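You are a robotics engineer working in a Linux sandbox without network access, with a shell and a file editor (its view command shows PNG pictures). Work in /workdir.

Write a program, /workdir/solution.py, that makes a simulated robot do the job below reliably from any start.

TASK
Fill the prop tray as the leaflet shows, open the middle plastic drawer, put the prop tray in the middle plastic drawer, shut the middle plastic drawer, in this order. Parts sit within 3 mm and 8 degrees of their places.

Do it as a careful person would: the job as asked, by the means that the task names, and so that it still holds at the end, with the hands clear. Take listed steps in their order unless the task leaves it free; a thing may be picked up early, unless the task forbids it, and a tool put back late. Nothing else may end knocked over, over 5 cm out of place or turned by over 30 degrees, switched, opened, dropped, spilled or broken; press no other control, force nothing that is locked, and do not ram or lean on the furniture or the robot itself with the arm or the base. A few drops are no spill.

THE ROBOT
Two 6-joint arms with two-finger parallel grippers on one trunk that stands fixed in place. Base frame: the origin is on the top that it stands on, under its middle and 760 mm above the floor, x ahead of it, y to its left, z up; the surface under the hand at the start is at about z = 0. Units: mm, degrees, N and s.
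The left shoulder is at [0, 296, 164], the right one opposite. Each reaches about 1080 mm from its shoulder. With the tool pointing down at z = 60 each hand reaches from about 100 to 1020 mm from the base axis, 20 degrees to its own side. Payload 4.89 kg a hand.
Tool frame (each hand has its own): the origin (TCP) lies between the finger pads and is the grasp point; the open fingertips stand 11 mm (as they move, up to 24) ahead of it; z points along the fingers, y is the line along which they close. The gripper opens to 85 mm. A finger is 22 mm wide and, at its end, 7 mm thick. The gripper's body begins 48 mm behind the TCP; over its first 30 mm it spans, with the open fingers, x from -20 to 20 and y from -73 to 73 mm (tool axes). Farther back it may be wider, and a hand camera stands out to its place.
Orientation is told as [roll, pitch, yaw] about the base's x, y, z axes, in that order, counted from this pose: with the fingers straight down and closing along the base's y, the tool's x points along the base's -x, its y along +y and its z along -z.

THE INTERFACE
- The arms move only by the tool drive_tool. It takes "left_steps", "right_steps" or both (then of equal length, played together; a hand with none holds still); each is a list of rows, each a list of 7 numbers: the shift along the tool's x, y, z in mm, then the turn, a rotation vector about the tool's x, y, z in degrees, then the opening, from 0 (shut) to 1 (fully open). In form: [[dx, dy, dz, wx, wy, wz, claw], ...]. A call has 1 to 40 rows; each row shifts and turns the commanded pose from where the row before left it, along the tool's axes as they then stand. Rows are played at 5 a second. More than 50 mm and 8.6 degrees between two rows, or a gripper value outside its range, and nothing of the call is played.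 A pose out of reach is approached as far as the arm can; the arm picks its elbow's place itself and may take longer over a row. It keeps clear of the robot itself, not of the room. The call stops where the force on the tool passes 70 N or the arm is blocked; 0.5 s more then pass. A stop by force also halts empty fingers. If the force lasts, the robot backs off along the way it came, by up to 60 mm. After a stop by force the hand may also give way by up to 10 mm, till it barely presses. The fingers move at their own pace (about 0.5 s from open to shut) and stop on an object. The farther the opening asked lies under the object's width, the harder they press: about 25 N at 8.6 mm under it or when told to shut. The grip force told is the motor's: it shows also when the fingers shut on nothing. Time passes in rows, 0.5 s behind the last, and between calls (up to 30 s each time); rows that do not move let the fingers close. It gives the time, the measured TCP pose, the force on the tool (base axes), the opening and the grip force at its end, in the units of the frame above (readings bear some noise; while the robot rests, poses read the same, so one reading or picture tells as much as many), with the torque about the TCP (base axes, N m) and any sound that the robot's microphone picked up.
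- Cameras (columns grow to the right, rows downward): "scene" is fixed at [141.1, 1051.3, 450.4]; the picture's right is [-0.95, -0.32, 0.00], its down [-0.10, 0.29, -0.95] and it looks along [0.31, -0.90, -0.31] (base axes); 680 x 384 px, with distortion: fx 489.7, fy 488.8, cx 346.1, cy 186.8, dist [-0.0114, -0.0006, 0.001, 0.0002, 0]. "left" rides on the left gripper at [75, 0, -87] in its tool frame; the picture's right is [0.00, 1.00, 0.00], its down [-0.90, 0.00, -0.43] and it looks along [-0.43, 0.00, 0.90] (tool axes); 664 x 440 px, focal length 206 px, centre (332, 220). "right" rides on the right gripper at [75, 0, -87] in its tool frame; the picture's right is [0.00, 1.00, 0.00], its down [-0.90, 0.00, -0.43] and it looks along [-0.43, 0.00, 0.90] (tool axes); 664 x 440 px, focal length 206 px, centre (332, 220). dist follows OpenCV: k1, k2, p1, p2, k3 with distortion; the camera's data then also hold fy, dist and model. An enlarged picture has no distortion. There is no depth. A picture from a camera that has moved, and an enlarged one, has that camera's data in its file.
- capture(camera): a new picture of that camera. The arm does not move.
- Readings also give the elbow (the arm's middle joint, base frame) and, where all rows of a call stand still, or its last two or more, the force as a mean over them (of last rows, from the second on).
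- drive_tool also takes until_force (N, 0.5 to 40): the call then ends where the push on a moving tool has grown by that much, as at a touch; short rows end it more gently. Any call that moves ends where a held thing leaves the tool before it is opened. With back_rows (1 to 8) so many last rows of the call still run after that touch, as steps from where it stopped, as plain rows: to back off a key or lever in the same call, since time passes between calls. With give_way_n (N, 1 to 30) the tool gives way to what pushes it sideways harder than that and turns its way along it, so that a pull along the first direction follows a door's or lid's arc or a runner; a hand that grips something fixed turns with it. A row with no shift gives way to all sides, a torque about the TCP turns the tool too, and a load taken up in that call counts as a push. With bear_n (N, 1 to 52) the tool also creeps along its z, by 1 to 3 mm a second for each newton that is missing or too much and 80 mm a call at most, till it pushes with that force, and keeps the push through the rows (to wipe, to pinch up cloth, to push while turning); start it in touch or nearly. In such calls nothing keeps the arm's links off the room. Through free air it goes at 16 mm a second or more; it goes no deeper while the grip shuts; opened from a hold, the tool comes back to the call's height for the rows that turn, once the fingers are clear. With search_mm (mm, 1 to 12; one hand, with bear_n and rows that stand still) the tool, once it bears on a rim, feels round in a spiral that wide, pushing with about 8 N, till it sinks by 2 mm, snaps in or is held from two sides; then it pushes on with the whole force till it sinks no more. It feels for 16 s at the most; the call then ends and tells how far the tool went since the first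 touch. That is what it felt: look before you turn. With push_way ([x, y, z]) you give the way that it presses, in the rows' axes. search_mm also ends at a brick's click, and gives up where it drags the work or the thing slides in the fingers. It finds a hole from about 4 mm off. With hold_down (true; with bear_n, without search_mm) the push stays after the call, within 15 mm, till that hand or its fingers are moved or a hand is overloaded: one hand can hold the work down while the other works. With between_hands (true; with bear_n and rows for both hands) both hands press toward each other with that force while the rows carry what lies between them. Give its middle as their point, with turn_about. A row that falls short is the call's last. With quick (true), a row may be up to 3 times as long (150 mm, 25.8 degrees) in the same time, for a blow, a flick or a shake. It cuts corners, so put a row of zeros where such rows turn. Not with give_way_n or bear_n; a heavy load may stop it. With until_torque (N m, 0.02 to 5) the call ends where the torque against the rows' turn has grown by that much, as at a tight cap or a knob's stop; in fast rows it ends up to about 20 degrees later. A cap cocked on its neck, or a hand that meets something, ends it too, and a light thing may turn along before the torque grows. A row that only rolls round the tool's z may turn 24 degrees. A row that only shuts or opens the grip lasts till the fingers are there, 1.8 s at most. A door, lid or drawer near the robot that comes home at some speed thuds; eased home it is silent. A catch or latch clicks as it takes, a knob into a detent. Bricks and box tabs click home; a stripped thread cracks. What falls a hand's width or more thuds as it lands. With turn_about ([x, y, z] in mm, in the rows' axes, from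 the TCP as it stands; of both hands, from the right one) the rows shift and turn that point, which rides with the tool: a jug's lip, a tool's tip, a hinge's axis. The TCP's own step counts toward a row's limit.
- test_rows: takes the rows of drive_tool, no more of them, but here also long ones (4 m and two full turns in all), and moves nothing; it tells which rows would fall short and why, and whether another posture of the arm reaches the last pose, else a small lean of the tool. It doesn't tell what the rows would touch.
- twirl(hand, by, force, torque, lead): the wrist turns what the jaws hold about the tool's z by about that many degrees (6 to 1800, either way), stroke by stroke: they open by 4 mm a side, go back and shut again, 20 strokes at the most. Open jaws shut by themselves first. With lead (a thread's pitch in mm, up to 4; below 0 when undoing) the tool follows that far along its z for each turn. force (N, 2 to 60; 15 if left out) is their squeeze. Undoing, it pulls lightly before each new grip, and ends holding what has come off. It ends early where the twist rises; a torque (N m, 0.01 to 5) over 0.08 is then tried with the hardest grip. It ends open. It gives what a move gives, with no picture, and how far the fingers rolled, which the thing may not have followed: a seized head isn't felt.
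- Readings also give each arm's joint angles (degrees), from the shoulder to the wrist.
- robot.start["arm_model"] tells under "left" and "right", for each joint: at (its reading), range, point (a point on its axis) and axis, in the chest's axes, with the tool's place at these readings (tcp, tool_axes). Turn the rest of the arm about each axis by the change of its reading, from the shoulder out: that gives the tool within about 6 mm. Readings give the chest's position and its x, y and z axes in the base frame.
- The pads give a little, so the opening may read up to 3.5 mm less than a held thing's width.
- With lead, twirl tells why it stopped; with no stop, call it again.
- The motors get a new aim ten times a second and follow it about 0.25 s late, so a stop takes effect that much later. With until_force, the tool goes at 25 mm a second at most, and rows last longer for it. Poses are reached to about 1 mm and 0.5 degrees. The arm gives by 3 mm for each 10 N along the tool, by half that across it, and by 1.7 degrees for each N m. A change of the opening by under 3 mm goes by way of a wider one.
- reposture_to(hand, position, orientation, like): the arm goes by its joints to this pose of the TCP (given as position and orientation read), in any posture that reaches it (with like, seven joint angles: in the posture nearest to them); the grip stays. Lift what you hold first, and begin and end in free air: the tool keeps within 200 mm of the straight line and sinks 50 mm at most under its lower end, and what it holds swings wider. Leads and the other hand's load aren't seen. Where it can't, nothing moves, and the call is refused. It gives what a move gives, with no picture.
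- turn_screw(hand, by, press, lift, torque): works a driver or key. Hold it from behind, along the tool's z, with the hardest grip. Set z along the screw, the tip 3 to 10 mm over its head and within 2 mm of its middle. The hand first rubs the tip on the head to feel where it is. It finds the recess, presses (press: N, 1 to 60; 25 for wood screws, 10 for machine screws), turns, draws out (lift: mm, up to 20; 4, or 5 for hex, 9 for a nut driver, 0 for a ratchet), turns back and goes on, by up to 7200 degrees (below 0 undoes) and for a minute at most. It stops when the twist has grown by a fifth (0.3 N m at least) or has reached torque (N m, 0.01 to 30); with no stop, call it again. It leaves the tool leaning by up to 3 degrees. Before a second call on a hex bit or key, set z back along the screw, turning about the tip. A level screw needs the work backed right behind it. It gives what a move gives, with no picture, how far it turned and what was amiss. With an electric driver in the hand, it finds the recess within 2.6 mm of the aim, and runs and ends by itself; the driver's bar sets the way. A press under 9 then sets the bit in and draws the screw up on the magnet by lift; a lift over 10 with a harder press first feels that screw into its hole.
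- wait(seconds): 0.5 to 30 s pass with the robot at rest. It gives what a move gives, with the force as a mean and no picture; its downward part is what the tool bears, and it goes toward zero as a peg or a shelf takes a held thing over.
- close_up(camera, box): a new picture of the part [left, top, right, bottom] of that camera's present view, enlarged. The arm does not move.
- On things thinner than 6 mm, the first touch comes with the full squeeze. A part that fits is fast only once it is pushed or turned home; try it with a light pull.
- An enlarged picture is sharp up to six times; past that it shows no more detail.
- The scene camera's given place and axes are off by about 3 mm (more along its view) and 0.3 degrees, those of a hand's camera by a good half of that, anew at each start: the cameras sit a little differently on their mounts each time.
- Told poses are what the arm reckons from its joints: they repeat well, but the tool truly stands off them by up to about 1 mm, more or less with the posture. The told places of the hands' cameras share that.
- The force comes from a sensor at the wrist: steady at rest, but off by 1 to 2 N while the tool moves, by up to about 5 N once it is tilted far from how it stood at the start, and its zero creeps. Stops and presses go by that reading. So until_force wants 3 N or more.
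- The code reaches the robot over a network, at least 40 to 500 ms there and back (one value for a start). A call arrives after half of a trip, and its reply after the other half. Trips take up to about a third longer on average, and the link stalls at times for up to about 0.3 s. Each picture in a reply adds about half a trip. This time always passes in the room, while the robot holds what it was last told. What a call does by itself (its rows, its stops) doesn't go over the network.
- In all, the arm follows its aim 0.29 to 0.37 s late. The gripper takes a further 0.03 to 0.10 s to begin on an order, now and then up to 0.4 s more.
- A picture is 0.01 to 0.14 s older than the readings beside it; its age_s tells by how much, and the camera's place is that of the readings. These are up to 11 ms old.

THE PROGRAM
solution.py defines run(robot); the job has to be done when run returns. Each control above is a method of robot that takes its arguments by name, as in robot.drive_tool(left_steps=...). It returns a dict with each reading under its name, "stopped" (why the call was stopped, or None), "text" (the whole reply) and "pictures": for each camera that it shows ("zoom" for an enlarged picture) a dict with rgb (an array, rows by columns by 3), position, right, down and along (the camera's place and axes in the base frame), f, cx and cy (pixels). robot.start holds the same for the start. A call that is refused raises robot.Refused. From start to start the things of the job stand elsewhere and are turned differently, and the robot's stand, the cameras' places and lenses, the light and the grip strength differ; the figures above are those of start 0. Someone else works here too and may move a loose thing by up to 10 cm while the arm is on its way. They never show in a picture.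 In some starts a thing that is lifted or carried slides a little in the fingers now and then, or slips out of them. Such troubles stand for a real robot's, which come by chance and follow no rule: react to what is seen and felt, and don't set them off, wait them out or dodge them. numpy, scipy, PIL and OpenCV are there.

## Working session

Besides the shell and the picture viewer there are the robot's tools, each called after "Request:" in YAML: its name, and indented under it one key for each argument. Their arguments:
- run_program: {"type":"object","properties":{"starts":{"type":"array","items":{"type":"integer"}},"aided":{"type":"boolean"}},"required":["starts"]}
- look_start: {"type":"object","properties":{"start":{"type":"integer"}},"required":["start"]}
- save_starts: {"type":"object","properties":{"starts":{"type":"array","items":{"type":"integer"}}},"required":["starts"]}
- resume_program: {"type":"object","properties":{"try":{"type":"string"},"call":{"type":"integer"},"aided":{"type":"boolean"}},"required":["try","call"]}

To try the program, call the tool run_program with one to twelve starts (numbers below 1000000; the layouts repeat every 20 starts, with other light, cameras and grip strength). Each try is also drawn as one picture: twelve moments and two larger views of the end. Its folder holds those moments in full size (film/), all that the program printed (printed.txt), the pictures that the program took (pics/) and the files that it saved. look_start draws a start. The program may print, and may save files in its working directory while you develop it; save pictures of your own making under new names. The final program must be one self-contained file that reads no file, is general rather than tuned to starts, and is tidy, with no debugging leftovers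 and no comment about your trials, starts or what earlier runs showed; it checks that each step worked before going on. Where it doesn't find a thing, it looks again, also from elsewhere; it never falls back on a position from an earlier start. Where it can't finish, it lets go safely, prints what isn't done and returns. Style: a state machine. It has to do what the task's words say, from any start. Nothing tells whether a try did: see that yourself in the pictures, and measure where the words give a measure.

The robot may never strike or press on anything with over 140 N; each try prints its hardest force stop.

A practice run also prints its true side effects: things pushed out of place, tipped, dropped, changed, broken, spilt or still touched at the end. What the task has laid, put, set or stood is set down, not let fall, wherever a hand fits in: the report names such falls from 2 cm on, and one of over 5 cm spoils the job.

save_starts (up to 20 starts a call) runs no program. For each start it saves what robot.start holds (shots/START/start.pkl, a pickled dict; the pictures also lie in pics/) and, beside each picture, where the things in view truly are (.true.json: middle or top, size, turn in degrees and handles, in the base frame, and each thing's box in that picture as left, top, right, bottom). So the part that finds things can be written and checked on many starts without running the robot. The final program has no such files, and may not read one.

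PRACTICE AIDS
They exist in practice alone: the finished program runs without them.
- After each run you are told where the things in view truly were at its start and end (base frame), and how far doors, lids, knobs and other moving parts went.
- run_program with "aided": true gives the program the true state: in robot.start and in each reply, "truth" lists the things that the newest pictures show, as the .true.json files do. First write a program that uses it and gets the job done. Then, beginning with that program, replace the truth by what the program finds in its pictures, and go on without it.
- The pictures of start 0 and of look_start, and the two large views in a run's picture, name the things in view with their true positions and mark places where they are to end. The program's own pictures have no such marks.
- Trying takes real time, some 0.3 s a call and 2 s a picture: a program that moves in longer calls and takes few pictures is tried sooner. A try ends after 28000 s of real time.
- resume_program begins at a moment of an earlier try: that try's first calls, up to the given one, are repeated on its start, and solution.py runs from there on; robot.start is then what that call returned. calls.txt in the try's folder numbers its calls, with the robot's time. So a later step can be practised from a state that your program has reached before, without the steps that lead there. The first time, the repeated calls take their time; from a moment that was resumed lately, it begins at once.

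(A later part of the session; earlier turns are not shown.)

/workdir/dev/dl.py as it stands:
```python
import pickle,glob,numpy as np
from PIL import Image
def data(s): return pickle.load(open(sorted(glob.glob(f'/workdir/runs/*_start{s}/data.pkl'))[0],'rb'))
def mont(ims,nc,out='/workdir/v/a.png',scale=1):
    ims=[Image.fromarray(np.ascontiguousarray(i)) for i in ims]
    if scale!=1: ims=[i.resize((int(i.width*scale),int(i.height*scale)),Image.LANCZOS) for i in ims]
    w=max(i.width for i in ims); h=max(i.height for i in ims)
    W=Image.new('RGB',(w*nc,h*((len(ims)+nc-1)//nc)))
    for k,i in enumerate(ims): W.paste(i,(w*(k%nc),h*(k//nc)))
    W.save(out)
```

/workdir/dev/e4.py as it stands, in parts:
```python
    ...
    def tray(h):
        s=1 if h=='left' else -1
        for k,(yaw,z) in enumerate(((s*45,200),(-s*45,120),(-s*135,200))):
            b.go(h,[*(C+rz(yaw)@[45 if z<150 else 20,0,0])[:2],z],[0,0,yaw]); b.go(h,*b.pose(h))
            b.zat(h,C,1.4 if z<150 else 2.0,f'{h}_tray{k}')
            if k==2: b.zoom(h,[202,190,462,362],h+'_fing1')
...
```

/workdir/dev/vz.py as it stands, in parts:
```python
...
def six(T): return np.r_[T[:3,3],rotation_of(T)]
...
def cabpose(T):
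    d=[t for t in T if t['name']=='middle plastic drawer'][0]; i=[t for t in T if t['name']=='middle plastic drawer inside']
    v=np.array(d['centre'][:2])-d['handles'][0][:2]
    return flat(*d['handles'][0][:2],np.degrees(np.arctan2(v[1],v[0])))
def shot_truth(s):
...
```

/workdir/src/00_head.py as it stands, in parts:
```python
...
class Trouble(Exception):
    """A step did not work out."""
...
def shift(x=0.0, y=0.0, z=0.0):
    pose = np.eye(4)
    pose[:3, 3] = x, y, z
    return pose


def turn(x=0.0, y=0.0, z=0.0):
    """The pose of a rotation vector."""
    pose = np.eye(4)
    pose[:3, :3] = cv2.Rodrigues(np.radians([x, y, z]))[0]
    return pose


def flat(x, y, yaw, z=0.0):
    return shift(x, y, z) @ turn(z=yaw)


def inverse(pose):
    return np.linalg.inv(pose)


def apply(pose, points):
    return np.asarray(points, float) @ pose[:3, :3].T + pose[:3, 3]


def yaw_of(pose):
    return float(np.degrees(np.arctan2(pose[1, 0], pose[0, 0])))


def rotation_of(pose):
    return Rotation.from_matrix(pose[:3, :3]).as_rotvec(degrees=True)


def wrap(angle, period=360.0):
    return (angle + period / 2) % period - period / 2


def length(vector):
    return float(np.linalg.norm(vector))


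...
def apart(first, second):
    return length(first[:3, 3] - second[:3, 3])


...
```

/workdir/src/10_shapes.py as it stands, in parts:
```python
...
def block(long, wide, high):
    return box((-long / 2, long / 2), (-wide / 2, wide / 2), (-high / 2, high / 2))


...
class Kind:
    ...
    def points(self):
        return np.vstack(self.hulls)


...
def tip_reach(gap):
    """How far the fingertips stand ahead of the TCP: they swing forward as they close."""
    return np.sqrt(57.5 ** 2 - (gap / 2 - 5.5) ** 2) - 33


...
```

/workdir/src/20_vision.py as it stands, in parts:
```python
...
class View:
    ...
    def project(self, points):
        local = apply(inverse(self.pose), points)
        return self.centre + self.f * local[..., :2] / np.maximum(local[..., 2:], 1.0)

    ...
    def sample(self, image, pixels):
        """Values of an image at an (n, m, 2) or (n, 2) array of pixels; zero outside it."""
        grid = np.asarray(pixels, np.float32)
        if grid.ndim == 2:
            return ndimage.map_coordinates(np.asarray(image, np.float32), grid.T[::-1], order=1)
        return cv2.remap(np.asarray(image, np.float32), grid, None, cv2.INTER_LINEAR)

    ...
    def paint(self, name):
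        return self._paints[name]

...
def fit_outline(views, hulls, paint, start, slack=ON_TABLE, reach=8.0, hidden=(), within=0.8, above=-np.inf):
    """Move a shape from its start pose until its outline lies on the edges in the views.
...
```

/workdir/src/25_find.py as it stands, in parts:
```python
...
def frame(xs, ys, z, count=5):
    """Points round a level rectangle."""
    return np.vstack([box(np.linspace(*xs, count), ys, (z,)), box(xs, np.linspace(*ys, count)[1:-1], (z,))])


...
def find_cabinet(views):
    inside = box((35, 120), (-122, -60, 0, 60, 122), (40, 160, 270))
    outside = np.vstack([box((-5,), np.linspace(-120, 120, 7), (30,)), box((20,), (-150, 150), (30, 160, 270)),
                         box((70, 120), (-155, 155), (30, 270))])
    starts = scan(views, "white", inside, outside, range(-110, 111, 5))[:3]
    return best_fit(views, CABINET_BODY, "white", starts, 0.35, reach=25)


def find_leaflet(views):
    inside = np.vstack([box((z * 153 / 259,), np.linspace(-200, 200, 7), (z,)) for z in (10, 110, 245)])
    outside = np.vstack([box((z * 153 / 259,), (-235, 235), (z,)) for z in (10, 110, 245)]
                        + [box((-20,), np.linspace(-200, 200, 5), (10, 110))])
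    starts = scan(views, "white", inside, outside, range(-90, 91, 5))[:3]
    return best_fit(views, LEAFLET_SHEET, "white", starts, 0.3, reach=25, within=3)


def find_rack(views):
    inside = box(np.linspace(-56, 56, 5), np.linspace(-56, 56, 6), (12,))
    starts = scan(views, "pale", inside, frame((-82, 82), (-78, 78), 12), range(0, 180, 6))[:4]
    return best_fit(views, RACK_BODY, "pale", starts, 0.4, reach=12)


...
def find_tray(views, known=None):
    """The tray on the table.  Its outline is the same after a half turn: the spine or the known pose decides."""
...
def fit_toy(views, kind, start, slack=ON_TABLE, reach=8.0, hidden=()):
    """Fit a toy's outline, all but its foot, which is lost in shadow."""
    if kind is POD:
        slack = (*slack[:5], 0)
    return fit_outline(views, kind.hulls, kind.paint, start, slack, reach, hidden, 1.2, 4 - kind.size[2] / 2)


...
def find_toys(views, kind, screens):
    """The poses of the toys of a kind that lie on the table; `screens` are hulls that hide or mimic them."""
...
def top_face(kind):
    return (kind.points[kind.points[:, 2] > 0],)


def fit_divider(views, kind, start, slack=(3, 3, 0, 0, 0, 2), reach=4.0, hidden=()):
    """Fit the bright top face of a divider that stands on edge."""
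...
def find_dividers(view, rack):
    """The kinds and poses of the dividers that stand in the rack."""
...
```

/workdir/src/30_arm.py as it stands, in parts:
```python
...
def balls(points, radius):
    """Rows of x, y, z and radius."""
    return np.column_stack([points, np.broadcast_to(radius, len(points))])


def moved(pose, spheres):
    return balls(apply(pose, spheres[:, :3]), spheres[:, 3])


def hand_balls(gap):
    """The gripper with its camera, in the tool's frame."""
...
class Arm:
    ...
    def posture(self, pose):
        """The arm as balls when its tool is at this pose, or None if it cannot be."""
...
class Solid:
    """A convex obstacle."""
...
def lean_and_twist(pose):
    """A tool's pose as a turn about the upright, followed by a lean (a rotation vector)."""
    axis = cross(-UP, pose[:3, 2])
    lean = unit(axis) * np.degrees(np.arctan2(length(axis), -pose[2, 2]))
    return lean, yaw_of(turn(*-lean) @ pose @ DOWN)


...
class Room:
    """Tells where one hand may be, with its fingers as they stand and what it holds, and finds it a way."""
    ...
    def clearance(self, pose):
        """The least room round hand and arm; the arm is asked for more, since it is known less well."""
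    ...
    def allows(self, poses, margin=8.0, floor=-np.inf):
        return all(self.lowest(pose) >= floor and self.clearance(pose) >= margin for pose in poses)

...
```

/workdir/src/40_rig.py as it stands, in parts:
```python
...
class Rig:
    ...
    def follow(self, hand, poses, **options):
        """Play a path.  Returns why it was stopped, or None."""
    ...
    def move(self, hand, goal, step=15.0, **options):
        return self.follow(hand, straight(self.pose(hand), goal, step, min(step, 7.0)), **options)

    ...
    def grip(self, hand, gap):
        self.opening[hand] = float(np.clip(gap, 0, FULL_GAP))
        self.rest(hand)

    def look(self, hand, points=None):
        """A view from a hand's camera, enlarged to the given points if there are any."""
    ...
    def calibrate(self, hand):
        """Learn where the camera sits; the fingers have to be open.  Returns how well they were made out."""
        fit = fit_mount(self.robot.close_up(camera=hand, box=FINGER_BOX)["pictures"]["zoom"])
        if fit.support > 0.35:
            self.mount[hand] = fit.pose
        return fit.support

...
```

```bash
cd /workdir && cat > src/50_job.py <<'E'
# ---------------------------------------------------------------- the job

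TRAY_FLOOR, TRAY_RIM = 2.0, 22.0


@dataclass(frozen=True, eq=False)
class Place:
    """Where the leaflet has a part, in the tray's frame."""
    kind: Kind
    x: float
    y: float

    @property
    def pose(self):
        return shift(self.x, self.y, TRAY_FLOOR + self.kind.size[2] / 2)


DIVIDERS = (LONG, SHORT)
LEAFLET = (Place(LONG, -41, 28.8), Place(LONG, -41, -28.8),
           Place(SHORT, 64, -28.8),
           Place(EGGPLANT, -41, 0), Place(PEPPER, -41, 57.6), Place(CARROT, -41, -57.6),
           Place(BAR, 64, 0), Place(POD, 64, 57.6), Place(LEMON, 64, -57.6))

TRAVEL = 210.0                                             # how far the drawer comes out
HANDLE = shift(-2, 0, 185)                                 # in the cabinet's frame, with the drawer shut
DRAWER_BODY = (box((13, 225), (-117, 117), (120, 186)),)   # likewise
TRAY_STOWED = shift(120, 0, 120.5)                         # likewise
TRAY_TAB = shift(23, 0, 30)                                # where the fingertips end when they hold the tray

REST = {"left": flat(380, 430, 0, 400) @ DOWN, "right": flat(400, -380, 0, 400) @ DOWN}
LOOKOUTS = ((340, 240, 0, 0), (560, 215, 0, 0))  # x, y to the hand's own side, twist, lean


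class State(Enum):
    SURVEY = auto()
    INSPECT = auto()
    PICK = auto()
    SET_ASIDE = auto()
    PLACE = auto()
    OPEN = auto()
    STOW = auto()
    SHUT = auto()
    RECOVER = auto()
    WITHDRAW = auto()
    END = auto()


@dataclass
class Grasp:
    hand: str
    kind: Kind
    thing: np.ndarray  # the thing's pose before it is taken
    tool: np.ndarray   # the tool's pose in the thing's frame
    gap: float         # the fingers' opening on the way in
    direct: bool       # whether the thing can go to its place in this grasp


def bounds(kind, pose, margin):
    return apply(pose, block(*(np.array(kind.size) + 2 * margin)))


def load_balls(kind, pose):
    radius = max(kind.size[1:]) / 2
    reach = max(kind.size[0] / 2 - radius + 5, 0)
    return moved(pose, balls(box(np.linspace(-reach, reach, 5), (0,), (0,)), radius))


def tool_on(kind, spin, slide=0.0, pitch=0.0, roll=0.0):
    """A tool's pose in the frame of the thing that it holds."""
    return (shift(x=kind.grip_x + slide) @ turn(z=spin) @ turn(x=roll) @ turn(y=pitch) @ DOWN
            @ shift(z=-kind.grip_z - tip_reach(kind.width)))


def backed_off(pose, height=100.0):
    """The pose on the tool's own axis from which it comes in."""
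    return pose @ shift(z=min((height - pose[2, 3]) / pose[2, 2], 0))


class Job:
    def __init__(self, robot):
        self.rig = Rig(robot)
        self.views = []
        self.cabinet = self.leaflet = self.rack = self.tray = None
        self.drawer_out = 0.0
        self.stock = {}      # kind: poses of the loose parts
        self.filled = set()
        self.place = self.grasp = None
        self.hand = "right"
        self.stowed = self.shut = False
        self.troubles = 0

    def run(self):
        steps = {State.SURVEY: self.survey, State.INSPECT: self.inspect, State.PICK: self.pick,
                 State.SET_ASIDE: self.set_aside, State.PLACE: self.put_in_place, State.OPEN: self.open_drawer,
                 State.STOW: self.stow, State.SHUT: self.shut_drawer, State.RECOVER: self.recover,
                 State.WITHDRAW: self.withdraw}
        state = State.SURVEY
        while state is not State.END:
            try:
                state = steps[state]()
            except (Trouble, self.rig.robot.Refused) as trouble:
                print(f"{state.name}: {trouble}")
                self.troubles += 1
                state = State.END if state is State.WITHDRAW else State.RECOVER if self.troubles < 6 else State.WITHDRAW

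    # ---- moving about

    def room(self, hand, gap=None, load=NO_LOAD, without=(), other_at=None):
        solids = {name: Solid(points) for name, points in CAMERA_POSTS.items()}
        if self.leaflet is not None:
            solids["leaflet"] = Solid(LEAFLET_STAND, self.leaflet)
        if self.cabinet is not None:
            solids["cabinet"] = Solid(CABINET_BODY[0], self.cabinet)
            for name, z in (("low handle", 102), ("handle", 183), ("top handle", 264)):
                out = self.drawer_out if name == "handle" else 0
                solids[name] = Solid(box((-18 - out, 20 - out), (-55, 55), (z - 10, z + 6)), self.cabinet)
            if self.drawer_out:
                solids["drawer"] = Solid(DRAWER_BODY[0], self.cabinet @ shift(-self.drawer_out))
        other = self.rig.pose(OTHER[hand]) if other_at is None else other_at
        arm = self.rig.arms[OTHER[hand]].posture(other)
        other_arm = np.vstack([moved(other, hand_balls(FULL_GAP)), NO_LOAD if arm is None else arm])
        return Room(self.rig.arms[hand], other_arm, (solid for name, solid in solids.items() if name not in without),
                    self.rig.gap(hand) if gap is None else gap, load)

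    def free_room(self, hand, gap, **options):
        """The room that a hand has once the other one rests."""
        return self.room(hand, gap, other_at=REST[OTHER[hand]], **options)

    def travel(self, hand, goal, load=NO_LOAD, floor=CLUTTER_TOP):
        if self.cabinet is None or self.leaflet is None:
            floor = 340.0
        path = self.room(hand, load=load).route(self.rig.pose(hand), goal, floor)
        if path is None:
            raise Trouble(f"no way for the {hand} hand")
        self.expect_free(self.rig.follow(hand, path))

    def park(self, hand):
        if apart(self.rig.pose(hand), REST[hand]) > 10:
            self.rig.opening[hand] = FULL_GAP
            self.travel(hand, REST[hand])

    def bring(self, hand, goal, gap=FULL_GAP):
        """Take an empty hand to a pose, with the other one out of its way."""
        self.park(OTHER[hand])
        self.hand = hand
        if self.rig.opening[hand] != gap:
            self.rig.grip(hand, gap)
        self.travel(hand, goal)

    @staticmethod
    def expect_free(stopped):
        if stopped:
            raise Trouble(stopped)

    def feel_to(self, goal, step=5.0, force=5.0):
        """Move in a straight line where nothing should be in the way."""
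        self.expect_free(self.rig.move(self.hand, goal, step, until_force=force))

    # ---- looking round

    def screens(self):
        blocks = [apply(self.cabinet, box((-8, 60), (side * 78, side * 160), (0, 30))) for side in (-1, 1)]
        return [apply(self.cabinet, CABINET_BODY[0]), apply(self.leaflet, LEAFLET_STAND), *blocks]

    def survey(self):
        self.views = []
        for hand in sorted(HANDS, key=lambda hand: abs(self.rig.pose(hand)[1, 3])):
            self.park(hand)
        for hand in HANDS:
            side = 1 if hand == "left" else -1
            for index, (x, y, twist, lean) in enumerate(LOOKOUTS):
                self.travel(hand, flat(x, side * y, side * twist, 400) @ turn(y=-lean) @ DOWN)
                if index == 0 and self.rig.mount[hand] is MOUNT:
                    self.rig.calibrate(hand)
                self.views.append(self.rig.look(hand))
        if self.cabinet is None:
            self.cabinet = find_cabinet(self.views)
        self.leaflet, self.rack = find_leaflet(self.views), find_rack(self.views)
        self.tray = find_tray(self.views, self.tray if self.filled else None)
        for name in ("cabinet", "leaflet", "rack", "tray"):
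            if getattr(self, name) is None:
                raise Trouble(f"the {name} is not to be seen")
        dividers = find_dividers(self.rig.look("left", apply(self.rack, box((-75, 75), (-70, 70), (0, 35)))), self.rack)
        screens = [*self.screens(), apply(self.tray, box((-106, 106), (-88, 88), (0, 45)))]
        self.stock = {place.kind: [pose for kind, pose in dividers if kind is place.kind] if place.kind in DIVIDERS
                      else find_toys(self.views, place.kind, screens) for place in LEAFLET if place not in self.filled}
        return State.INSPECT

    def crowding(self, points, kind, thing):
        """How many of these points no view shows to be in free air over the table."""
        free = points[:, 2] > CLUTTER_TOP
        for view in self.views:
            pixels = view.project(points)
            own = cv2.convexHull(view.project(apply(thing, kind.points * 1.1)).astype(np.float32))
            free |= view.sample(view.paint("table") & view.open, pixels) > 0.5
            free |= [cv2.pointPolygonTest(own, tuple(pixel), False) > 0 for pixel in pixels]
        return int(np.sum(~free))

    # ---- filling the tray

    def refit_tray(self, view, hidden=()):
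        fit = fit_outline([view], TRAY_BODY, "slate", self.tray, reach=12, hidden=hidden)
        if fit.support < 0.6:
            raise Trouble("the tray is not where it was")
        self.tray = fit.pose

    def inspect(self):
        """Look at what has been put into the tray, and choose what to do next."""
        if self.place is not None:
            room = self.free_room(self.hand, FULL_GAP)
            twist = lean_and_twist(self.rig.pose(self.hand))[1]
            poses = [flat(*self.tray[:2, 3], twist + extra, 170) @ shift(x=35) @ DOWN for extra in (0, 30, -30, 60, -60, 180)]
            self.bring(self.hand, next(pose for pose in poses if room.allows([pose])))
            view = self.rig.look(self.hand, apply(self.tray, box((-115, 115), (-97, 97), (0, 30))))
            self.refit_tray(view)
            for place in self.filled | {self.place}:
                start = self.tray @ place.pose
                if place.kind in DIVIDERS:
                    if place is not self.place:
                        continue
                    fit = fit_divider([view], place.kind, start, slack=(0.5, 3, 0, 0, 0, 2))
                else:
                    fit = fit_toy([view], place.kind, start)
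                miss = inverse(start) @ fit.pose
                print("   sits", place.kind.name, np.round([*miss[:2, 3], yaw_of(miss), fit.support], 2))
                if fit.support > 0.45:
                    self.filled.add(place)
        self.place = next((place for place in LEAFLET if place not in self.filled), None)
        return State.OPEN if self.place is None else State.PICK

    def grasps(self, kind, thing):
        """Ways to take a thing, each with its cost."""
        spins = range(0, 360, 30) if kind is POD else (0, 180)
        leans = [(0, 0)] if kind in DIVIDERS else itertools.product((0, -20, 20, -35, 35, -50, 50), (0, -15, 15, -30, 30))
        rooms = {hand: self.free_room(hand, min(kind.width + 20, FULL_GAP)) for hand in HANDS}
        wide = {hand: self.free_room(hand, FULL_GAP) for hand in HANDS}
        target = self.tray @ self.place.pose
        for (pitch, roll), spin in itertools.product(leans, spins):
            tool = tool_on(kind, spin, 0, pitch, roll)
            pose = thing @ tool
            gap = kind.width + 20
            fingers = box((-12, 0, 12), (-gap / 2 - 13, -gap / 2 - 4, gap / 2 + 4, gap / 2 + 13), tip_reach(gap) - np.array([0, 20]))
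            crowd = 0 if kind in DIVIDERS else self.crowding(apply(pose, fingers), kind, thing)
            for hand in HANDS:
                room = rooms[hand]
                if not room.allows([pose], 6, 1) or not wide[hand].allows([backed_off(pose)], 6):
                    continue
                ends = [target @ turn(z=extra) @ tool for extra in range(0, 360, max(kind.period, 30))]
                direct = pitch == roll == 0 and any(room.allows([end, backed_off(end)]) for end in ends)
                cost = (40 * crowd + 100 * (not direct) + abs(pitch) + 2 * abs(roll) + 2 * max(0, 30 - room.clearance(pose))
                        + abs(length(pose[:2, 3] - room.arm.base[:2]) - 480) / 20 + 8 * (hand != self.hand))
                yield cost, Grasp(hand, kind, thing, tool, gap, direct)

    def sight(self, kind, thing):
        """Where the thing under the hand is now."""
        view = self.rig.look(self.hand, bounds(kind, thing, 20))
        if kind in DIVIDERS:
            fit = fit_divider([view], kind, thing, reach=6)
            return fit.pose if fit.support > 0.8 else None
        near = [pose for pose in find_toys([view], kind, self.screens()) if apart(pose, thing) < 60]
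        return near[0] if near else None

    def pick(self):
        kind, rig = self.place.kind, self.rig
        stock = self.stock[kind]
        options = [(cost + 15 * rank, rank, grasp) for rank, thing in enumerate(stock) for cost, grasp in self.grasps(kind, thing)]
        if not options:
            raise Trouble(f"no {kind.name} is in sight and in reach")
        _, rank, grasp = min(options, key=lambda option: option[0])
        hand = grasp.hand
        self.bring(hand, backed_off(grasp.thing @ grasp.tool))
        thing = self.sight(kind, stock.pop(rank))
        if thing is None:
            raise Trouble(f"the {kind.name} is not where it was")
        thing = thing @ turn(z=round(yaw_of(inverse(thing) @ grasp.thing) / kind.period) * kind.period)
        if apart(thing, grasp.thing) > 8 or abs(yaw_of(inverse(thing) @ grasp.thing)) > 8:
            stock.insert(0, thing)
            return State.PICK
        pose = thing @ grasp.tool
        rig.opening[hand] = grasp.gap
        self.expect_free(rig.move(hand, backed_off(pose, 90), 3))
        self.feel_to(pose)
        rig.grip(hand, 0)
        grasp.thing, grasp.tool = thing, inverse(thing) @ rig.pose(hand)
        if abs(rig.gap(hand) - kind.width) > 5:
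            raise Trouble(f"the fingers did not close on the {kind.name}")
        self.grasp = grasp
        self.expect_free(rig.move(hand, shift(z=12) @ rig.pose(hand), 6))
        self.expect_free(rig.move(hand, backed_off(rig.pose(hand), 110)))
        return State.PLACE if grasp.direct else State.SET_ASIDE

    def held(self):
        return load_balls(self.grasp.kind, inverse(self.grasp.tool))

    def set_down(self, pose):
        """Lower what is held until it rests, let go and draw back."""
        rig, hand = self.rig, self.hand
        self.feel_to(shift(z=6) @ pose)
        rig.move(hand, shift(z=-0.5) @ pose, 1, until_force=3)
        self.let_go()

    def let_go(self):
        rig, hand = self.rig, self.hand
        rig.grip(hand, rig.gap(hand) + 7)
        self.grasp = None
        self.expect_free(rig.move(hand, rig.pose(hand) @ shift(z=-55), 10))

    def set_aside(self):
        """Lay a thing that was awkward to take on a free spot, from where it can be taken properly."""
        grasp, kind = self.grasp, self.grasp.kind
        table = np.max([view.sample(view.paint("table") & view.open, view.project(GRID)) for view in self.views], axis=0)
        space = ndimage.distance_transform_edt(table > 0.5) * CELL
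        room = self.free_room(self.hand, kind.width + 10, load=self.held())
        spots = GRID[::3, ::3][space[::3, ::3] > kind.size[0] / 2 + 20]
        for spot in sorted(spots, key=lambda spot: length(spot - grasp.thing[:3, 3])):
            for extra in (0, 45, -45, 90, -90):
                thing = flat(*spot[:2], yaw_of(grasp.thing) + extra, kind.size[2] / 2)
                pose = thing @ grasp.tool
                proper = [thing @ tool_on(kind, spin) for spin in (0, 180)]
                if room.allows([pose, shift(z=75) @ pose, *proper], 25):
                    self.travel(self.hand, shift(z=75) @ pose, self.held())
                    self.set_down(pose)
                    self.stock[kind].insert(0, thing)
                    return State.PICK
        raise Trouble(f"no free spot for the {kind.name}")

    def put_in_place(self):
        grasp, kind, rig, hand = self.grasp, self.grasp.kind, self.rig, self.hand
        room = self.room(hand, load=self.held())
        routes = []
        for extra in range(0, 360, max(kind.period, 30)):
            place = self.place.pose @ turn(z=extra)
            route = room.route(rig.pose(hand), shift(z=70) @ self.tray @ place @ grasp.tool)
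            if route and room.allows([self.tray @ place @ grasp.tool]):
                routes.append((len(route), route, place))
        if not routes:
            return State.SET_ASIDE
        _, route, place = min(routes, key=lambda option: option[0])
        self.expect_free(rig.follow(hand, route))
        view = rig.look(hand)
        thing = view.tool @ inverse(grasp.tool)
        self.refit_tray(view, [bounds(kind, thing, 3)])
        if kind in DIVIDERS:
            fit = fit_outline([view], top_face(kind), "ridge", thing, (3, 0.3, 0, 0, 0, 0.3), 4, within=0.6)
        else:
            fit = fit_toy([view], kind, thing, (4, 1, 1, 0, 1, 4))
        print("   held", kind.name, np.round([*(inverse(thing) @ fit.pose)[:3, 3], *rotation_of(inverse(thing) @ fit.pose), fit.support, fit.seen], 2))
        if fit.support < 0.35:
            raise Trouble(f"the {kind.name} is not to be seen in the fingers")
        tool = inverse(fit.pose) @ view.tool
        target = self.tray @ place
        if kind in DIVIDERS:
            self.slot_in(target, tool)
        else:
            self.set_down(target @ tool)
        return State.INSPECT

    def slot_in(self, target, tool):
        """Dip one end of a divider into its slot, slide it against the wall, level it and push it home."""
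        rig, hand = self.rig, self.hand
        way = np.sign(tool[0, 0])
        corner = shift(way * self.grasp.kind.size[0] / 2, 0, -10)
        dip = way * np.degrees(7 / self.grasp.kind.size[0])

        def pose(back, height, lean):
            return target @ corner @ shift(-way * back, 0, height) @ turn(y=lean) @ inverse(corner) @ tool

        self.feel_to(pose(3.5, 26, dip))
        self.feel_to(pose(3.5, 16, dip), 2, 4)
        self.expect_free(rig.move(hand, pose(0, 16, dip), 1))
        self.feel_to(pose(0, 13, 0), 1, 8)
        rig.move(hand, pose(0, -3, 0), 1.5, until_force=8)
        depth = (rig.pose(hand) - pose(0, 0, 0))[2, 3]
        print("   depth", depth)
        self.let_go()

    # ---- the drawer

    def handle_grasp(self):
        """A hand, and its pose on the shut drawer's handle in the cabinet's frame, that can go all the way."""
        options = []
        for hand in HANDS:
            room = self.free_room(hand, 38, without=("handle", "drawer"))
            for slope, skew, twist in itertools.product((20, 30, 40, 50), range(-40, 41, 10), (90, -90)):
                tool = HANDLE @ turn(y=slope) @ turn(z=skew) @ turn(y=-90) @ DOWN @ turn(z=twist) @ shift(z=-13)
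                least = min(room.clearance(self.cabinet @ shift(-out) @ tool @ shift(z=-back))
                            for out, back in ((0, 35), (70, 0), (140, 0), (TRAVEL + 5, 0), (TRAVEL + 5, 45)))
                if least > 4:
                    options.append((2 * slope + abs(skew) - min(least, 20), hand, tool))
        if not options:
            raise Trouble("the drawer's handle is out of reach")
        return min(options, key=lambda option: option[0])[1:]

    def slide_drawer(self, out):
        rig = self.rig
        hand, tool = self.handle_grasp()

        def pose(travel):
            return self.cabinet @ shift(-travel, 0, -np.interp(travel, (110, TRAVEL), (0, 3.5))) @ tool

        self.bring(hand, pose(self.drawer_out) @ shift(z=-45), 38)
        self.feel_to(pose(self.drawer_out))
        rig.grip(hand, 0)
        if rig.gap(hand) < 4:
            raise Trouble("the fingers missed the drawer's handle")
        way = np.sign(out - self.drawer_out)
        start = rig.pose(hand)
        self.feel_to(pose(out - 12 * way), 5, 20)
        rig.move(hand, pose(out + 8 * way), 1, until_force=6)
        print("   slid", (inverse(self.cabinet) @ rig.pose(hand) - inverse(self.cabinet) @ start)[:3, 3])
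        self.drawer_out = out
        rig.grip(hand, 38)
        self.expect_free(rig.move(hand, rig.pose(hand) @ shift(z=-45)))

    def open_drawer(self):
        self.slide_drawer(TRAVEL)
        return State.STOW

    def stow(self):
        rig = self.rig
        drawer = self.cabinet @ shift(-self.drawer_out)
        body = balls(box(np.linspace(-92, 92, 7), np.linspace(-74, 74, 6), (15, 40)), 15)
        options = []
        for hand, spin in itertools.product(HANDS, (90, -90)):
            tool = TRAY_TAB @ turn(z=spin) @ DOWN @ shift(z=-tip_reach(6))
            end = drawer @ TRAY_STOWED @ turn(z=-spin) @ tool
            room = self.free_room(hand, 22, without=("drawer",))
            options.append((min(room.clearance(pose) for pose in (self.tray @ tool, end, shift(z=85) @ end)), hand, spin, tool))
        least, hand, spin, tool = max(options, key=lambda option: option[0])
        if least < 3:
            raise Trouble("no hand can take the tray to the drawer")
        self.bring(hand, drawer @ shift(110, 0, 330) @ DOWN)
        view = rig.look(hand)
        fit = fit_outline([view], DRAWER_BODY, "pale", drawer, reach=12, hidden=[apply(self.cabinet, box((-5, 330), (-135, 135), (0, 287)))], within=2)
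        print("   drawer", np.round([*(inverse(drawer) @ fit.pose)[:2, 3], yaw_of(inverse(drawer) @ fit.pose), fit.support], 2))
        drawer = fit.pose
        self.bring(hand, shift(z=70) @ self.tray @ tool)
        self.refit_tray(rig.look(hand))
        rig.opening[hand] = 20
        self.expect_free(rig.move(hand, shift(z=40) @ self.tray @ tool, 6))
        self.feel_to(self.tray @ tool)
        rig.grip(hand, 0)
        tool = inverse(self.tray) @ rig.pose(hand)
        self.expect_free(rig.move(hand, shift(z=20) @ rig.pose(hand), 4))
        end = drawer @ TRAY_STOWED @ turn(z=-spin)
        self.travel(hand, shift(*-25 * drawer[:2, 0], 85) @ end @ tool, moved(inverse(tool), body))
        rig.look(hand)
        self.feel_to(shift(z=72) @ end @ tool)
        self.feel_to(shift(z=8) @ end @ tool)
        rig.move(hand, shift(z=-6) @ end @ tool, 1, until_force=4)
        print("   stowed", (inverse(end @ tool) @ rig.pose(hand))[:3, 3])
        self.let_go()
        self.tray = end
        self.bring(hand, drawer @ shift(130, 0, 300) @ DOWN)
        rig.look(hand, apply(self.tray, box((-125, 125), (-110, 110), (0, 60))))
        self.stowed = True
        return State.SHUT

    def shut_drawer(self):
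        self.slide_drawer(0)
        self.shut = True
        return State.WITHDRAW

    # ---- when things go wrong, and the end

    def recover(self):
        rig, hand = self.rig, self.hand
        rig.look(hand)
        if rig.pose(hand)[2, 3] < 90:
            rig.grip(hand, rig.gap(hand) + 8)
            rig.move(hand, backed_off(rig.pose(hand)))
        rig.grip(hand, FULL_GAP)
        rig.look(hand)
        self.grasp = None
        return State.WITHDRAW if self.drawer_out else State.SURVEY

    def withdraw(self):
        for hand in (self.hand, OTHER[self.hand]):
            self.park(hand)
        return State.END


def run(robot):
    Job(robot).run()
E
cat > dev/wrap.py <<'E'


# ================= development wrapper
import sys as _sys, pickle as _pickle, traceback as _tb, time as _time
class _Spy:
    def __init__(s, robot):
        s._r = robot; s.start = robot.start; s.Refused = robot.Refused; s.n = 0; s.pics = {}; s.last = robot.start; s.truth = {}
    def __getattr__(s, name):
        f = getattr(s._r, name)
        def call(**kw):
            r = f(**kw); s.n += 1
            who = '/'.join(x.name for x in _tb.extract_stack()[:-1] if x.name not in ('run','_run','<module>','follow','move','call'))[-60:]
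            if 'left_position' in r: s.last = r
            if name == 'drive_tool':
                for h in HANDS:
                    if h + '_steps' in kw:
                        print(f"#{s.n} {r['time_s']} {who} {h[0]} n{len(kw[h+'_steps'])}", {k: v for k, v in kw.items() if 'steps' not in k} or '', r[h+'_position'], r[h+'_orientation'], 'F', r[h+'_contact_force'], 'T', r[h+'_wrist_torque'], 'gap', r[h+'_finger_gap'], r[h+'_grasp_force'], r['stopped'] or '', *[f'{k}:{v}' for k, v in r.items() if 'sound' in k or 'heard' in k], file=_log)
            for k, p in r.get('pictures', {}).items():
                s.pics[s.n] = dict(p, who=who, hand=kw.get('camera'), gap=s.last.get(kw.get('camera', '') + '_finger_gap'), truth=r.get('truth'), mount=s.job.rig.mount.get(kw.get('camera')), tray=s.job.tray, cabinet=s.job.cabinet, leaflet=s.job.leaflet, place=s.job.place and LEAFLET.index(s.job.place), tool=s.job.grasp and s.job.grasp.tool)
                new = [t for t in r.get('truth') or [] if str(t) not in s.truth and 'inside' not in t['name']]
                for t in new: s.truth[str(t)] = 1
                print(f"#{s.n} pic {who}", *[(t['name'], t['centre'], t.get('yaw', t.get('now')), t.get('tilt')) for t in new], file=_log)
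            return r
        return call
class _Tee:
    def write(s, t):
        _log.write(t)
        s.buf = getattr(s, 'buf', '') + t
        if s.buf.endswith('\n'):
            if not s.buf.startswith('  '): _out.write(s.buf[:200].rstrip() + '\n')
            s.buf = ''
    def flush(s): pass
def run(robot):
    global _log, _out
    _log = open('log.txt', 'w'); _out = _sys.stdout; _sys.stdout = _Tee()
    np.set_printoptions(precision=2, suppress=True, linewidth=200)
    spy = _Spy(robot); spy.job = Job(spy); t0 = _time.process_time()
    try:
        globals().get('experiment', Job.run)(spy.job)
    except Exception:
        _tb.print_exc(file=_log); _out.write(_tb.format_exc()[-600:])
    print('  cpu', _time.process_time() - t0)
    _sys.stdout = _out; _log.close(); _pickle.dump(spy.pics, open('views.pkl', 'wb'))
E
cat > build.sh <<'E'
#!/bin/sh
# ./build.sh dev [experiment.py] | ./build.sh final
cd /workdir
if [ "$1" = final ]; then cat src/*.py | grep -v '^ *print("   ' > solution.py; else cat src/*.py dev/wrap.py $2 > solution.py; fi
python3 -c "exec(open('solution.py').read())" && wc -l solution.py
E
chmod +x build.sh && ./build.sh dev
cat > dev/t17.py <<'E'
exec(open('dev/vz.py').read())
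import types,time
for s in range(20):
    st=pickle.load(open(f'shots/{s}/start.pkl','rb')); T=shot_truth(s)
    j=Job(types.SimpleNamespace(start=st)); j.cabinet=cabpose(T); j.leaflet=flat(600,400,0)
    t0=time.time()
    try:
        h,t=j.handle_grasp(); z=t[:3,2]; print(s,six(j.cabinet)[[0,1,5]],h,'slope',round(np.degrees(np.arctan2(-z[2],z[0]))),'skew',round(np.degrees(np.arcsin(z[1]))),'cam',np.sign(t[1,0]),end=' ')
        r=j.free_room(h,38).route(REST[h],j.cabinet@t@shift(z=-45)); j.drawer_out=210
        r2=j.free_room(h,85).route(j.cabinet@shift(-210)@t@shift(z=-45),REST[h]); print(r and len(r),r2 and len(r2),round(time.time()-t0,1))
    except Trouble as e: print(s,six(j.cabinet)[[0,1,5]],e)
E
python3 dev/t17.py
```

```text
1323 solution.py
0 [ 655.   -426.    -64.04] left slope 20 skew 0 cam 1.0 33 32 0.3
1 [ 595.   -501.    -36.13] left slope 20 skew -10 cam 1.0 36 32 0.2
2 [ 547.   -317.    -41.66] left slope 20 skew -10 cam 1.0 30 30 0.2
3 [ 622.   -437.    -32.76] left slope 20 skew 0 cam 1.0 34 30 0.2
4 [ 664.   -403.    -34.44] left slope 20 skew 0 cam 1.0 33 28 0.2
5 [ 616.   -330.    -39.29] left slope 20 skew 0 cam 1.0 30 28 0.2
6 [ 740.   -302.    -66.76] left slope 20 skew 0 cam 1.0 32 32 0.2
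7 [ 744.   -309.    -67.07] left slope 20 skew 0 cam 1.0 51 32 0.3
8 [ 665.   -304.    -61.17] left slope 20 skew 0 cam 1.0 31 31 0.2
9 [ 692.   -409.    -49.07] left slope 20 skew 0 cam 1.0 33 30 0.2
10 [ 694.  -344.   -53.6] left slope 20 skew 0 cam 1.0 30 30 0.2
11 [ 698.   -367.    -58.28] left slope 20 skew 0 cam 1.0 31 31 0.2
12 [ 608.   -382.    -38.29] left slope 20 skew 0 cam 1.0 32 28 0.2
13 [ 657.   -396.    -67.95] left slope 20 skew 0 cam 1.0 32 32 0.2
14 [ 657.   -394.    -31.54] left slope 20 skew 0 cam 1.0 32 28 0.3
15 [ 649.   -354.    -50.76] left slope 20 skew 0 cam 1.0 30 30 0.2
16 [ 690.   -377.    -58.92] left slope 20 skew 0 cam 1.0 31 31 0.2
17 [ 671.  -393.   -39.5] left slope 20 skew 0 cam 1.0 32 28 0.2
18 [ 701.  -364.   -56.5] left slope 20 skew 0 cam 1.0 31 31 0.4
19 [ 691.   -395.    -51.98] left slope 20 skew 0 cam 1.0 32 30 0.2
```

Request:
run_program:
  starts: [4,9,8]
  aided: true

```text
start 4: the program ran to its end; ended at 213 s after 126 calls; force stops 0; side effects: none; picture: runs/007_start4/film.png
truly, at the start (base frame, mm): prop tray middle [251.0, -42.0, 28.0], turned 49.0 degrees; long divider middle [490.0, 76.0, 22.0], turned -89.0 degrees; long divider middle [535.0, 77.0, 22.0], turned -89.0 degrees; short divider middle [580.0, 77.0, 22.0], turned -89.0 degrees; toy carrot middle [342.0, -403.0, 20.0], turned 13.0 degrees; toy eggplant middle [354.0, -282.0, 16.0], turned -104.0 degrees; toy pepper middle [681.0, -215.0, 22.0], turned -8.0 degrees; toy lemon middle [464.0, -501.0, 25.0], turned 91.0 degrees; flat wooden bar middle [709.0, -39.0, 8.0], turned 177.0 degrees; coffee pod middle [520.0, -402.0, 22.0], turned 60.0 degrees; toy carrot middle [265.0, 459.0, 20.0], turned -73.0 degrees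; toy eggplant middle [402.0, 378.0, 16.0], turned 54.0 degrees; toy lemon middle [390.0, 194.0, 25.0], turned -87.0 degrees; coffee pod middle [533.0, 248.0, 22.0], turned -126.0 degrees; middle plastic drawer middle [804.0, -499.0, 136.0], slid to 0.0 (shut 0.0, open 210.0); middle plastic drawer inside top [765.0, -472.0, 122.0], turned -124.0 degrees
truly, at the end (base frame, mm): prop tray middle [253.0, -41.0, 28.0], turned 49.0 degrees; long divider middle [248.0, -90.0, 14.0], turned -131.0 degrees; long divider middle [202.0, -46.0, 15.0], turned -130.0 degrees; short divider middle [317.0, -11.0, 14.0], turned -131.0 degrees; toy carrot middle [342.0, -403.0, 20.0], turned 13.0 degrees; toy eggplant middle [228.0, -74.0, 20.0], turned 53.0 degrees; toy pepper middle [697.0, -217.0, 22.0], turned -7.0 degrees; toy lemon middle [464.0, -501.0, 25.0], turned 91.0 degrees; flat wooden bar middle [709.0, -39.0, 8.0], turned 177.0 degrees; coffee pod middle [520.0, -402.0, 22.0], turned 60.0 degrees; toy carrot middle [265.0, 459.0, 20.0], turned -73.0 degrees; toy eggplant middle [402.0, 378.0, 16.0], turned 54.0 degrees; toy lemon middle [390.0, 194.0, 25.0], turned -87.0 degrees; coffee pod middle [533.0, 248.0, 22.0], turned -126.0 degrees; middle plastic drawer middle [804.0, -499.0, 136.0], slid to 0.0 (shut 0.0, open 210.0); middle plastic drawer inside top [765.0, -472.0, 122.0], turned -124.0 degrees
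truly, parts that move: middle plastic drawer slides from 0 (shut) to 210 (open) mm: 0 at the start, 0 to 0 on the way, 0 at the end
PLACE: stopped in row 3 (right hand): the force on the tool changed by as much as was asked; the commanded pose now lies on the row's line, as far along as the tool got
PLACE: stopped in row 13 (right hand): the force on the tool changed by as much as was asked; the commanded pose now lies on the row's line, as far along as the tool got
SET_ASIDE: no way for the left hand
SURVEY: no way for the left hand
SURVEY: no way for the left hand
SURVEY: no way for the left hand
WITHDRAW: no way for the left hand

start 9: the program ran to its end; ended at 525 s after 271 calls; force stops 0; side effects: none; picture: runs/007_start9/film.png
truly, at the start (base frame, mm): prop tray middle [288.0, -20.0, 28.0], turned -20.0 degrees; long divider middle [460.0, 32.0, 22.0], turned -92.0 degrees; long divider middle [505.0, 31.0, 22.0], turned -92.0 degrees; short divider middle [550.0, 30.0, 22.0], turned -92.0 degrees; toy carrot middle [368.0, -301.0, 20.0], turned -104.0 degrees; toy eggplant middle [256.0, -417.0, 16.0], turned -71.0 degrees; toy pepper middle [539.0, -465.0, 22.0], turned 90.0 degrees; toy lemon middle [405.0, -497.0, 25.0], turned -129.0 degrees; flat wooden bar middle [628.0, -182.0, 8.0], turned 42.0 degrees; coffee pod middle [678.0, -267.0, 22.0], turned 176.0 degrees; toy carrot middle [525.0, 209.0, 20.0], turned 15.0 degrees; toy eggplant middle [268.0, 212.0, 16.0], turned 86.0 degrees; toy lemon middle [489.0, 342.0, 25.0], turned -142.0 degrees; coffee pod middle [352.0, 146.0, 22.0], turned -105.0 degrees; middle plastic drawer middle [803.0, -537.0, 136.0], slid to 0.0 (shut 0.0, open 210.0); middle plastic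 drawer inside top [771.0, -501.0, 122.0], turned -139.0 degrees
truly, at the end (base frame, mm): prop tray middle [287.0, -23.0, 28.0], turned -19.0 degrees; long divider middle [239.0, -37.0, 14.0], turned -19.0 degrees; long divider middle [257.0, 17.0, 14.0], turned -19.0 degrees; short divider middle [335.0, -71.0, 23.0], turned -18.0 degrees; toy carrot middle [368.0, -301.0, 20.0], turned -104.0 degrees; toy eggplant middle [256.0, -417.0, 16.0], turned -71.0 degrees; toy pepper middle [269.0, 45.0, 26.0], turned -20.0 degrees; toy lemon middle [405.0, -497.0, 25.0], turned -129.0 degrees; flat wooden bar middle [348.0, -45.0, 12.0], turned 161.0 degrees; coffee pod middle [678.0, -267.0, 22.0], turned 176.0 degrees; toy carrot middle [229.0, -67.0, 24.0], turned -19.0 degrees; toy eggplant middle [249.0, -10.0, 20.0], turned -19.0 degrees; toy lemon middle [326.0, -98.0, 29.0], turned 161.0 degrees; coffee pod middle [365.0, 9.0, 26.0], turned -114.0 degrees; middle plastic drawer middle [664.0, -372.0, 136.0], slid to 210.0 (shut 0.0, open 210.0); middle plastic drawer inside top [633.0, -336.0, 122.0], turned -140.0 degrees
truly, parts that move: middle plastic drawer slides from 0 (shut) to 210 (open) mm: 0 at the start, 0 to 210 on the way, 210 at the end
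PICK: stopped in row 4 (right hand): the held thing left the tool; the commanded pose is now the measured one
PLACE: stopped in row 8 (right hand): the force on the tool changed by as much as was asked; the commanded pose now lies on the row's line, as far along as the tool got
PLACE: stopped in row 13 (right hand): the force on the tool changed by as much as was asked; the commanded pose now lies on the row's line, as far along as the tool got
PLACE: the coffee pod is not to be seen in the fingers
PLACE: stopped in row 13 (left hand): the force on the tool changed by as much as was asked; the commanded pose now lies on the row's line, as far along as the tool got
STOW: no way for the right hand

start 8: the program ran to its end; ended at 400 s after 229 calls; force stops 0; side effects: none; picture: runs/007_start8/film.png
truly, at the start (base frame, mm): prop tray middle [300.0, 5.0, 28.0], turned -114.0 degrees; long divider middle [473.0, 50.0, 22.0], turned -91.0 degrees; long divider middle [518.0, 49.0, 22.0], turned -91.0 degrees; short divider middle [563.0, 48.0, 22.0], turned -91.0 degrees; toy carrot middle [381.0, -276.0, 20.0], turned -20.0 degrees; toy eggplant middle [259.0, -252.0, 16.0], turned 91.0 degrees; toy pepper middle [631.0, -277.0, 22.0], turned -107.0 degrees; toy lemon middle [249.0, -355.0, 25.0], turned 139.0 degrees; flat wooden bar middle [587.0, -166.0, 8.0], turned -14.0 degrees; coffee pod middle [458.0, -413.0, 22.0], turned 67.0 degrees; toy carrot middle [420.0, 297.0, 20.0], turned 179.0 degrees; toy eggplant middle [390.0, 201.0, 16.0], turned -162.0 degrees; toy lemon middle [445.0, 411.0, 25.0], turned 14.0 degrees; coffee pod middle [317.0, 340.0, 22.0], turned -112.0 degrees; middle plastic drawer middle [747.0,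 -453.0, 136.0], slid to 0.0 (shut 0.0, open 210.0); middle plastic drawer inside top [724.0, -411.0, 122.0], turned -151.0 degrees
truly, at the end (base frame, mm): prop tray middle [299.0, 11.0, 28.0], turned -114.0 degrees; long divider middle [289.0, 60.0, 14.0], turned -114.0 degrees; long divider middle [342.0, 37.0, 14.0], turned -114.0 degrees; short divider middle [247.0, -37.0, 14.0], turned -114.0 degrees; toy carrot middle [262.0, 71.0, 24.0], turned -114.0 degrees; toy eggplant middle [259.0, -252.0, 16.0], turned 91.0 degrees; toy pepper middle [368.0, 24.0, 26.0], turned -115.0 degrees; toy lemon middle [249.0, -355.0, 25.0], turned 139.0 degrees; flat wooden bar middle [272.0, -49.0, 12.0], turned 66.0 degrees; coffee pod middle [327.0, -73.0, 26.0], turned 9.0 degrees; toy carrot middle [420.0, 297.0, 20.0], turned 179.0 degrees; toy eggplant middle [315.0, 47.0, 20.0], turned -114.0 degrees; toy lemon middle [445.0, 411.0, 25.0], turned 14.0 degrees; coffee pod middle [317.0, 340.0, 22.0], turned -112.0 degrees; middle plastic drawer middle [747.0, -453.0, 136.0], slid to 0.0 (shut 0.0, open 210.0); middle plastic drawer inside top [724.0, -411.0, 122.0], turned -151.0 degrees
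truly, parts that move: middle plastic drawer slides from 0 (shut) to 210 (open) mm: 0 at the start, 0 to 0 on the way, 0 at the end
PLACE: stopped in row 13 (left hand): the force on the tool changed by as much as was asked; the commanded pose now lies on the row's line, as far along as the tool got
PLACE: the coffee pod is not to be seen in the fingers
SURVEY: the tray is not to be seen
SURVEY: the tray is not to be seen
SURVEY: the tray is not to be seen
SURVEY: the tray is not to be seen
```

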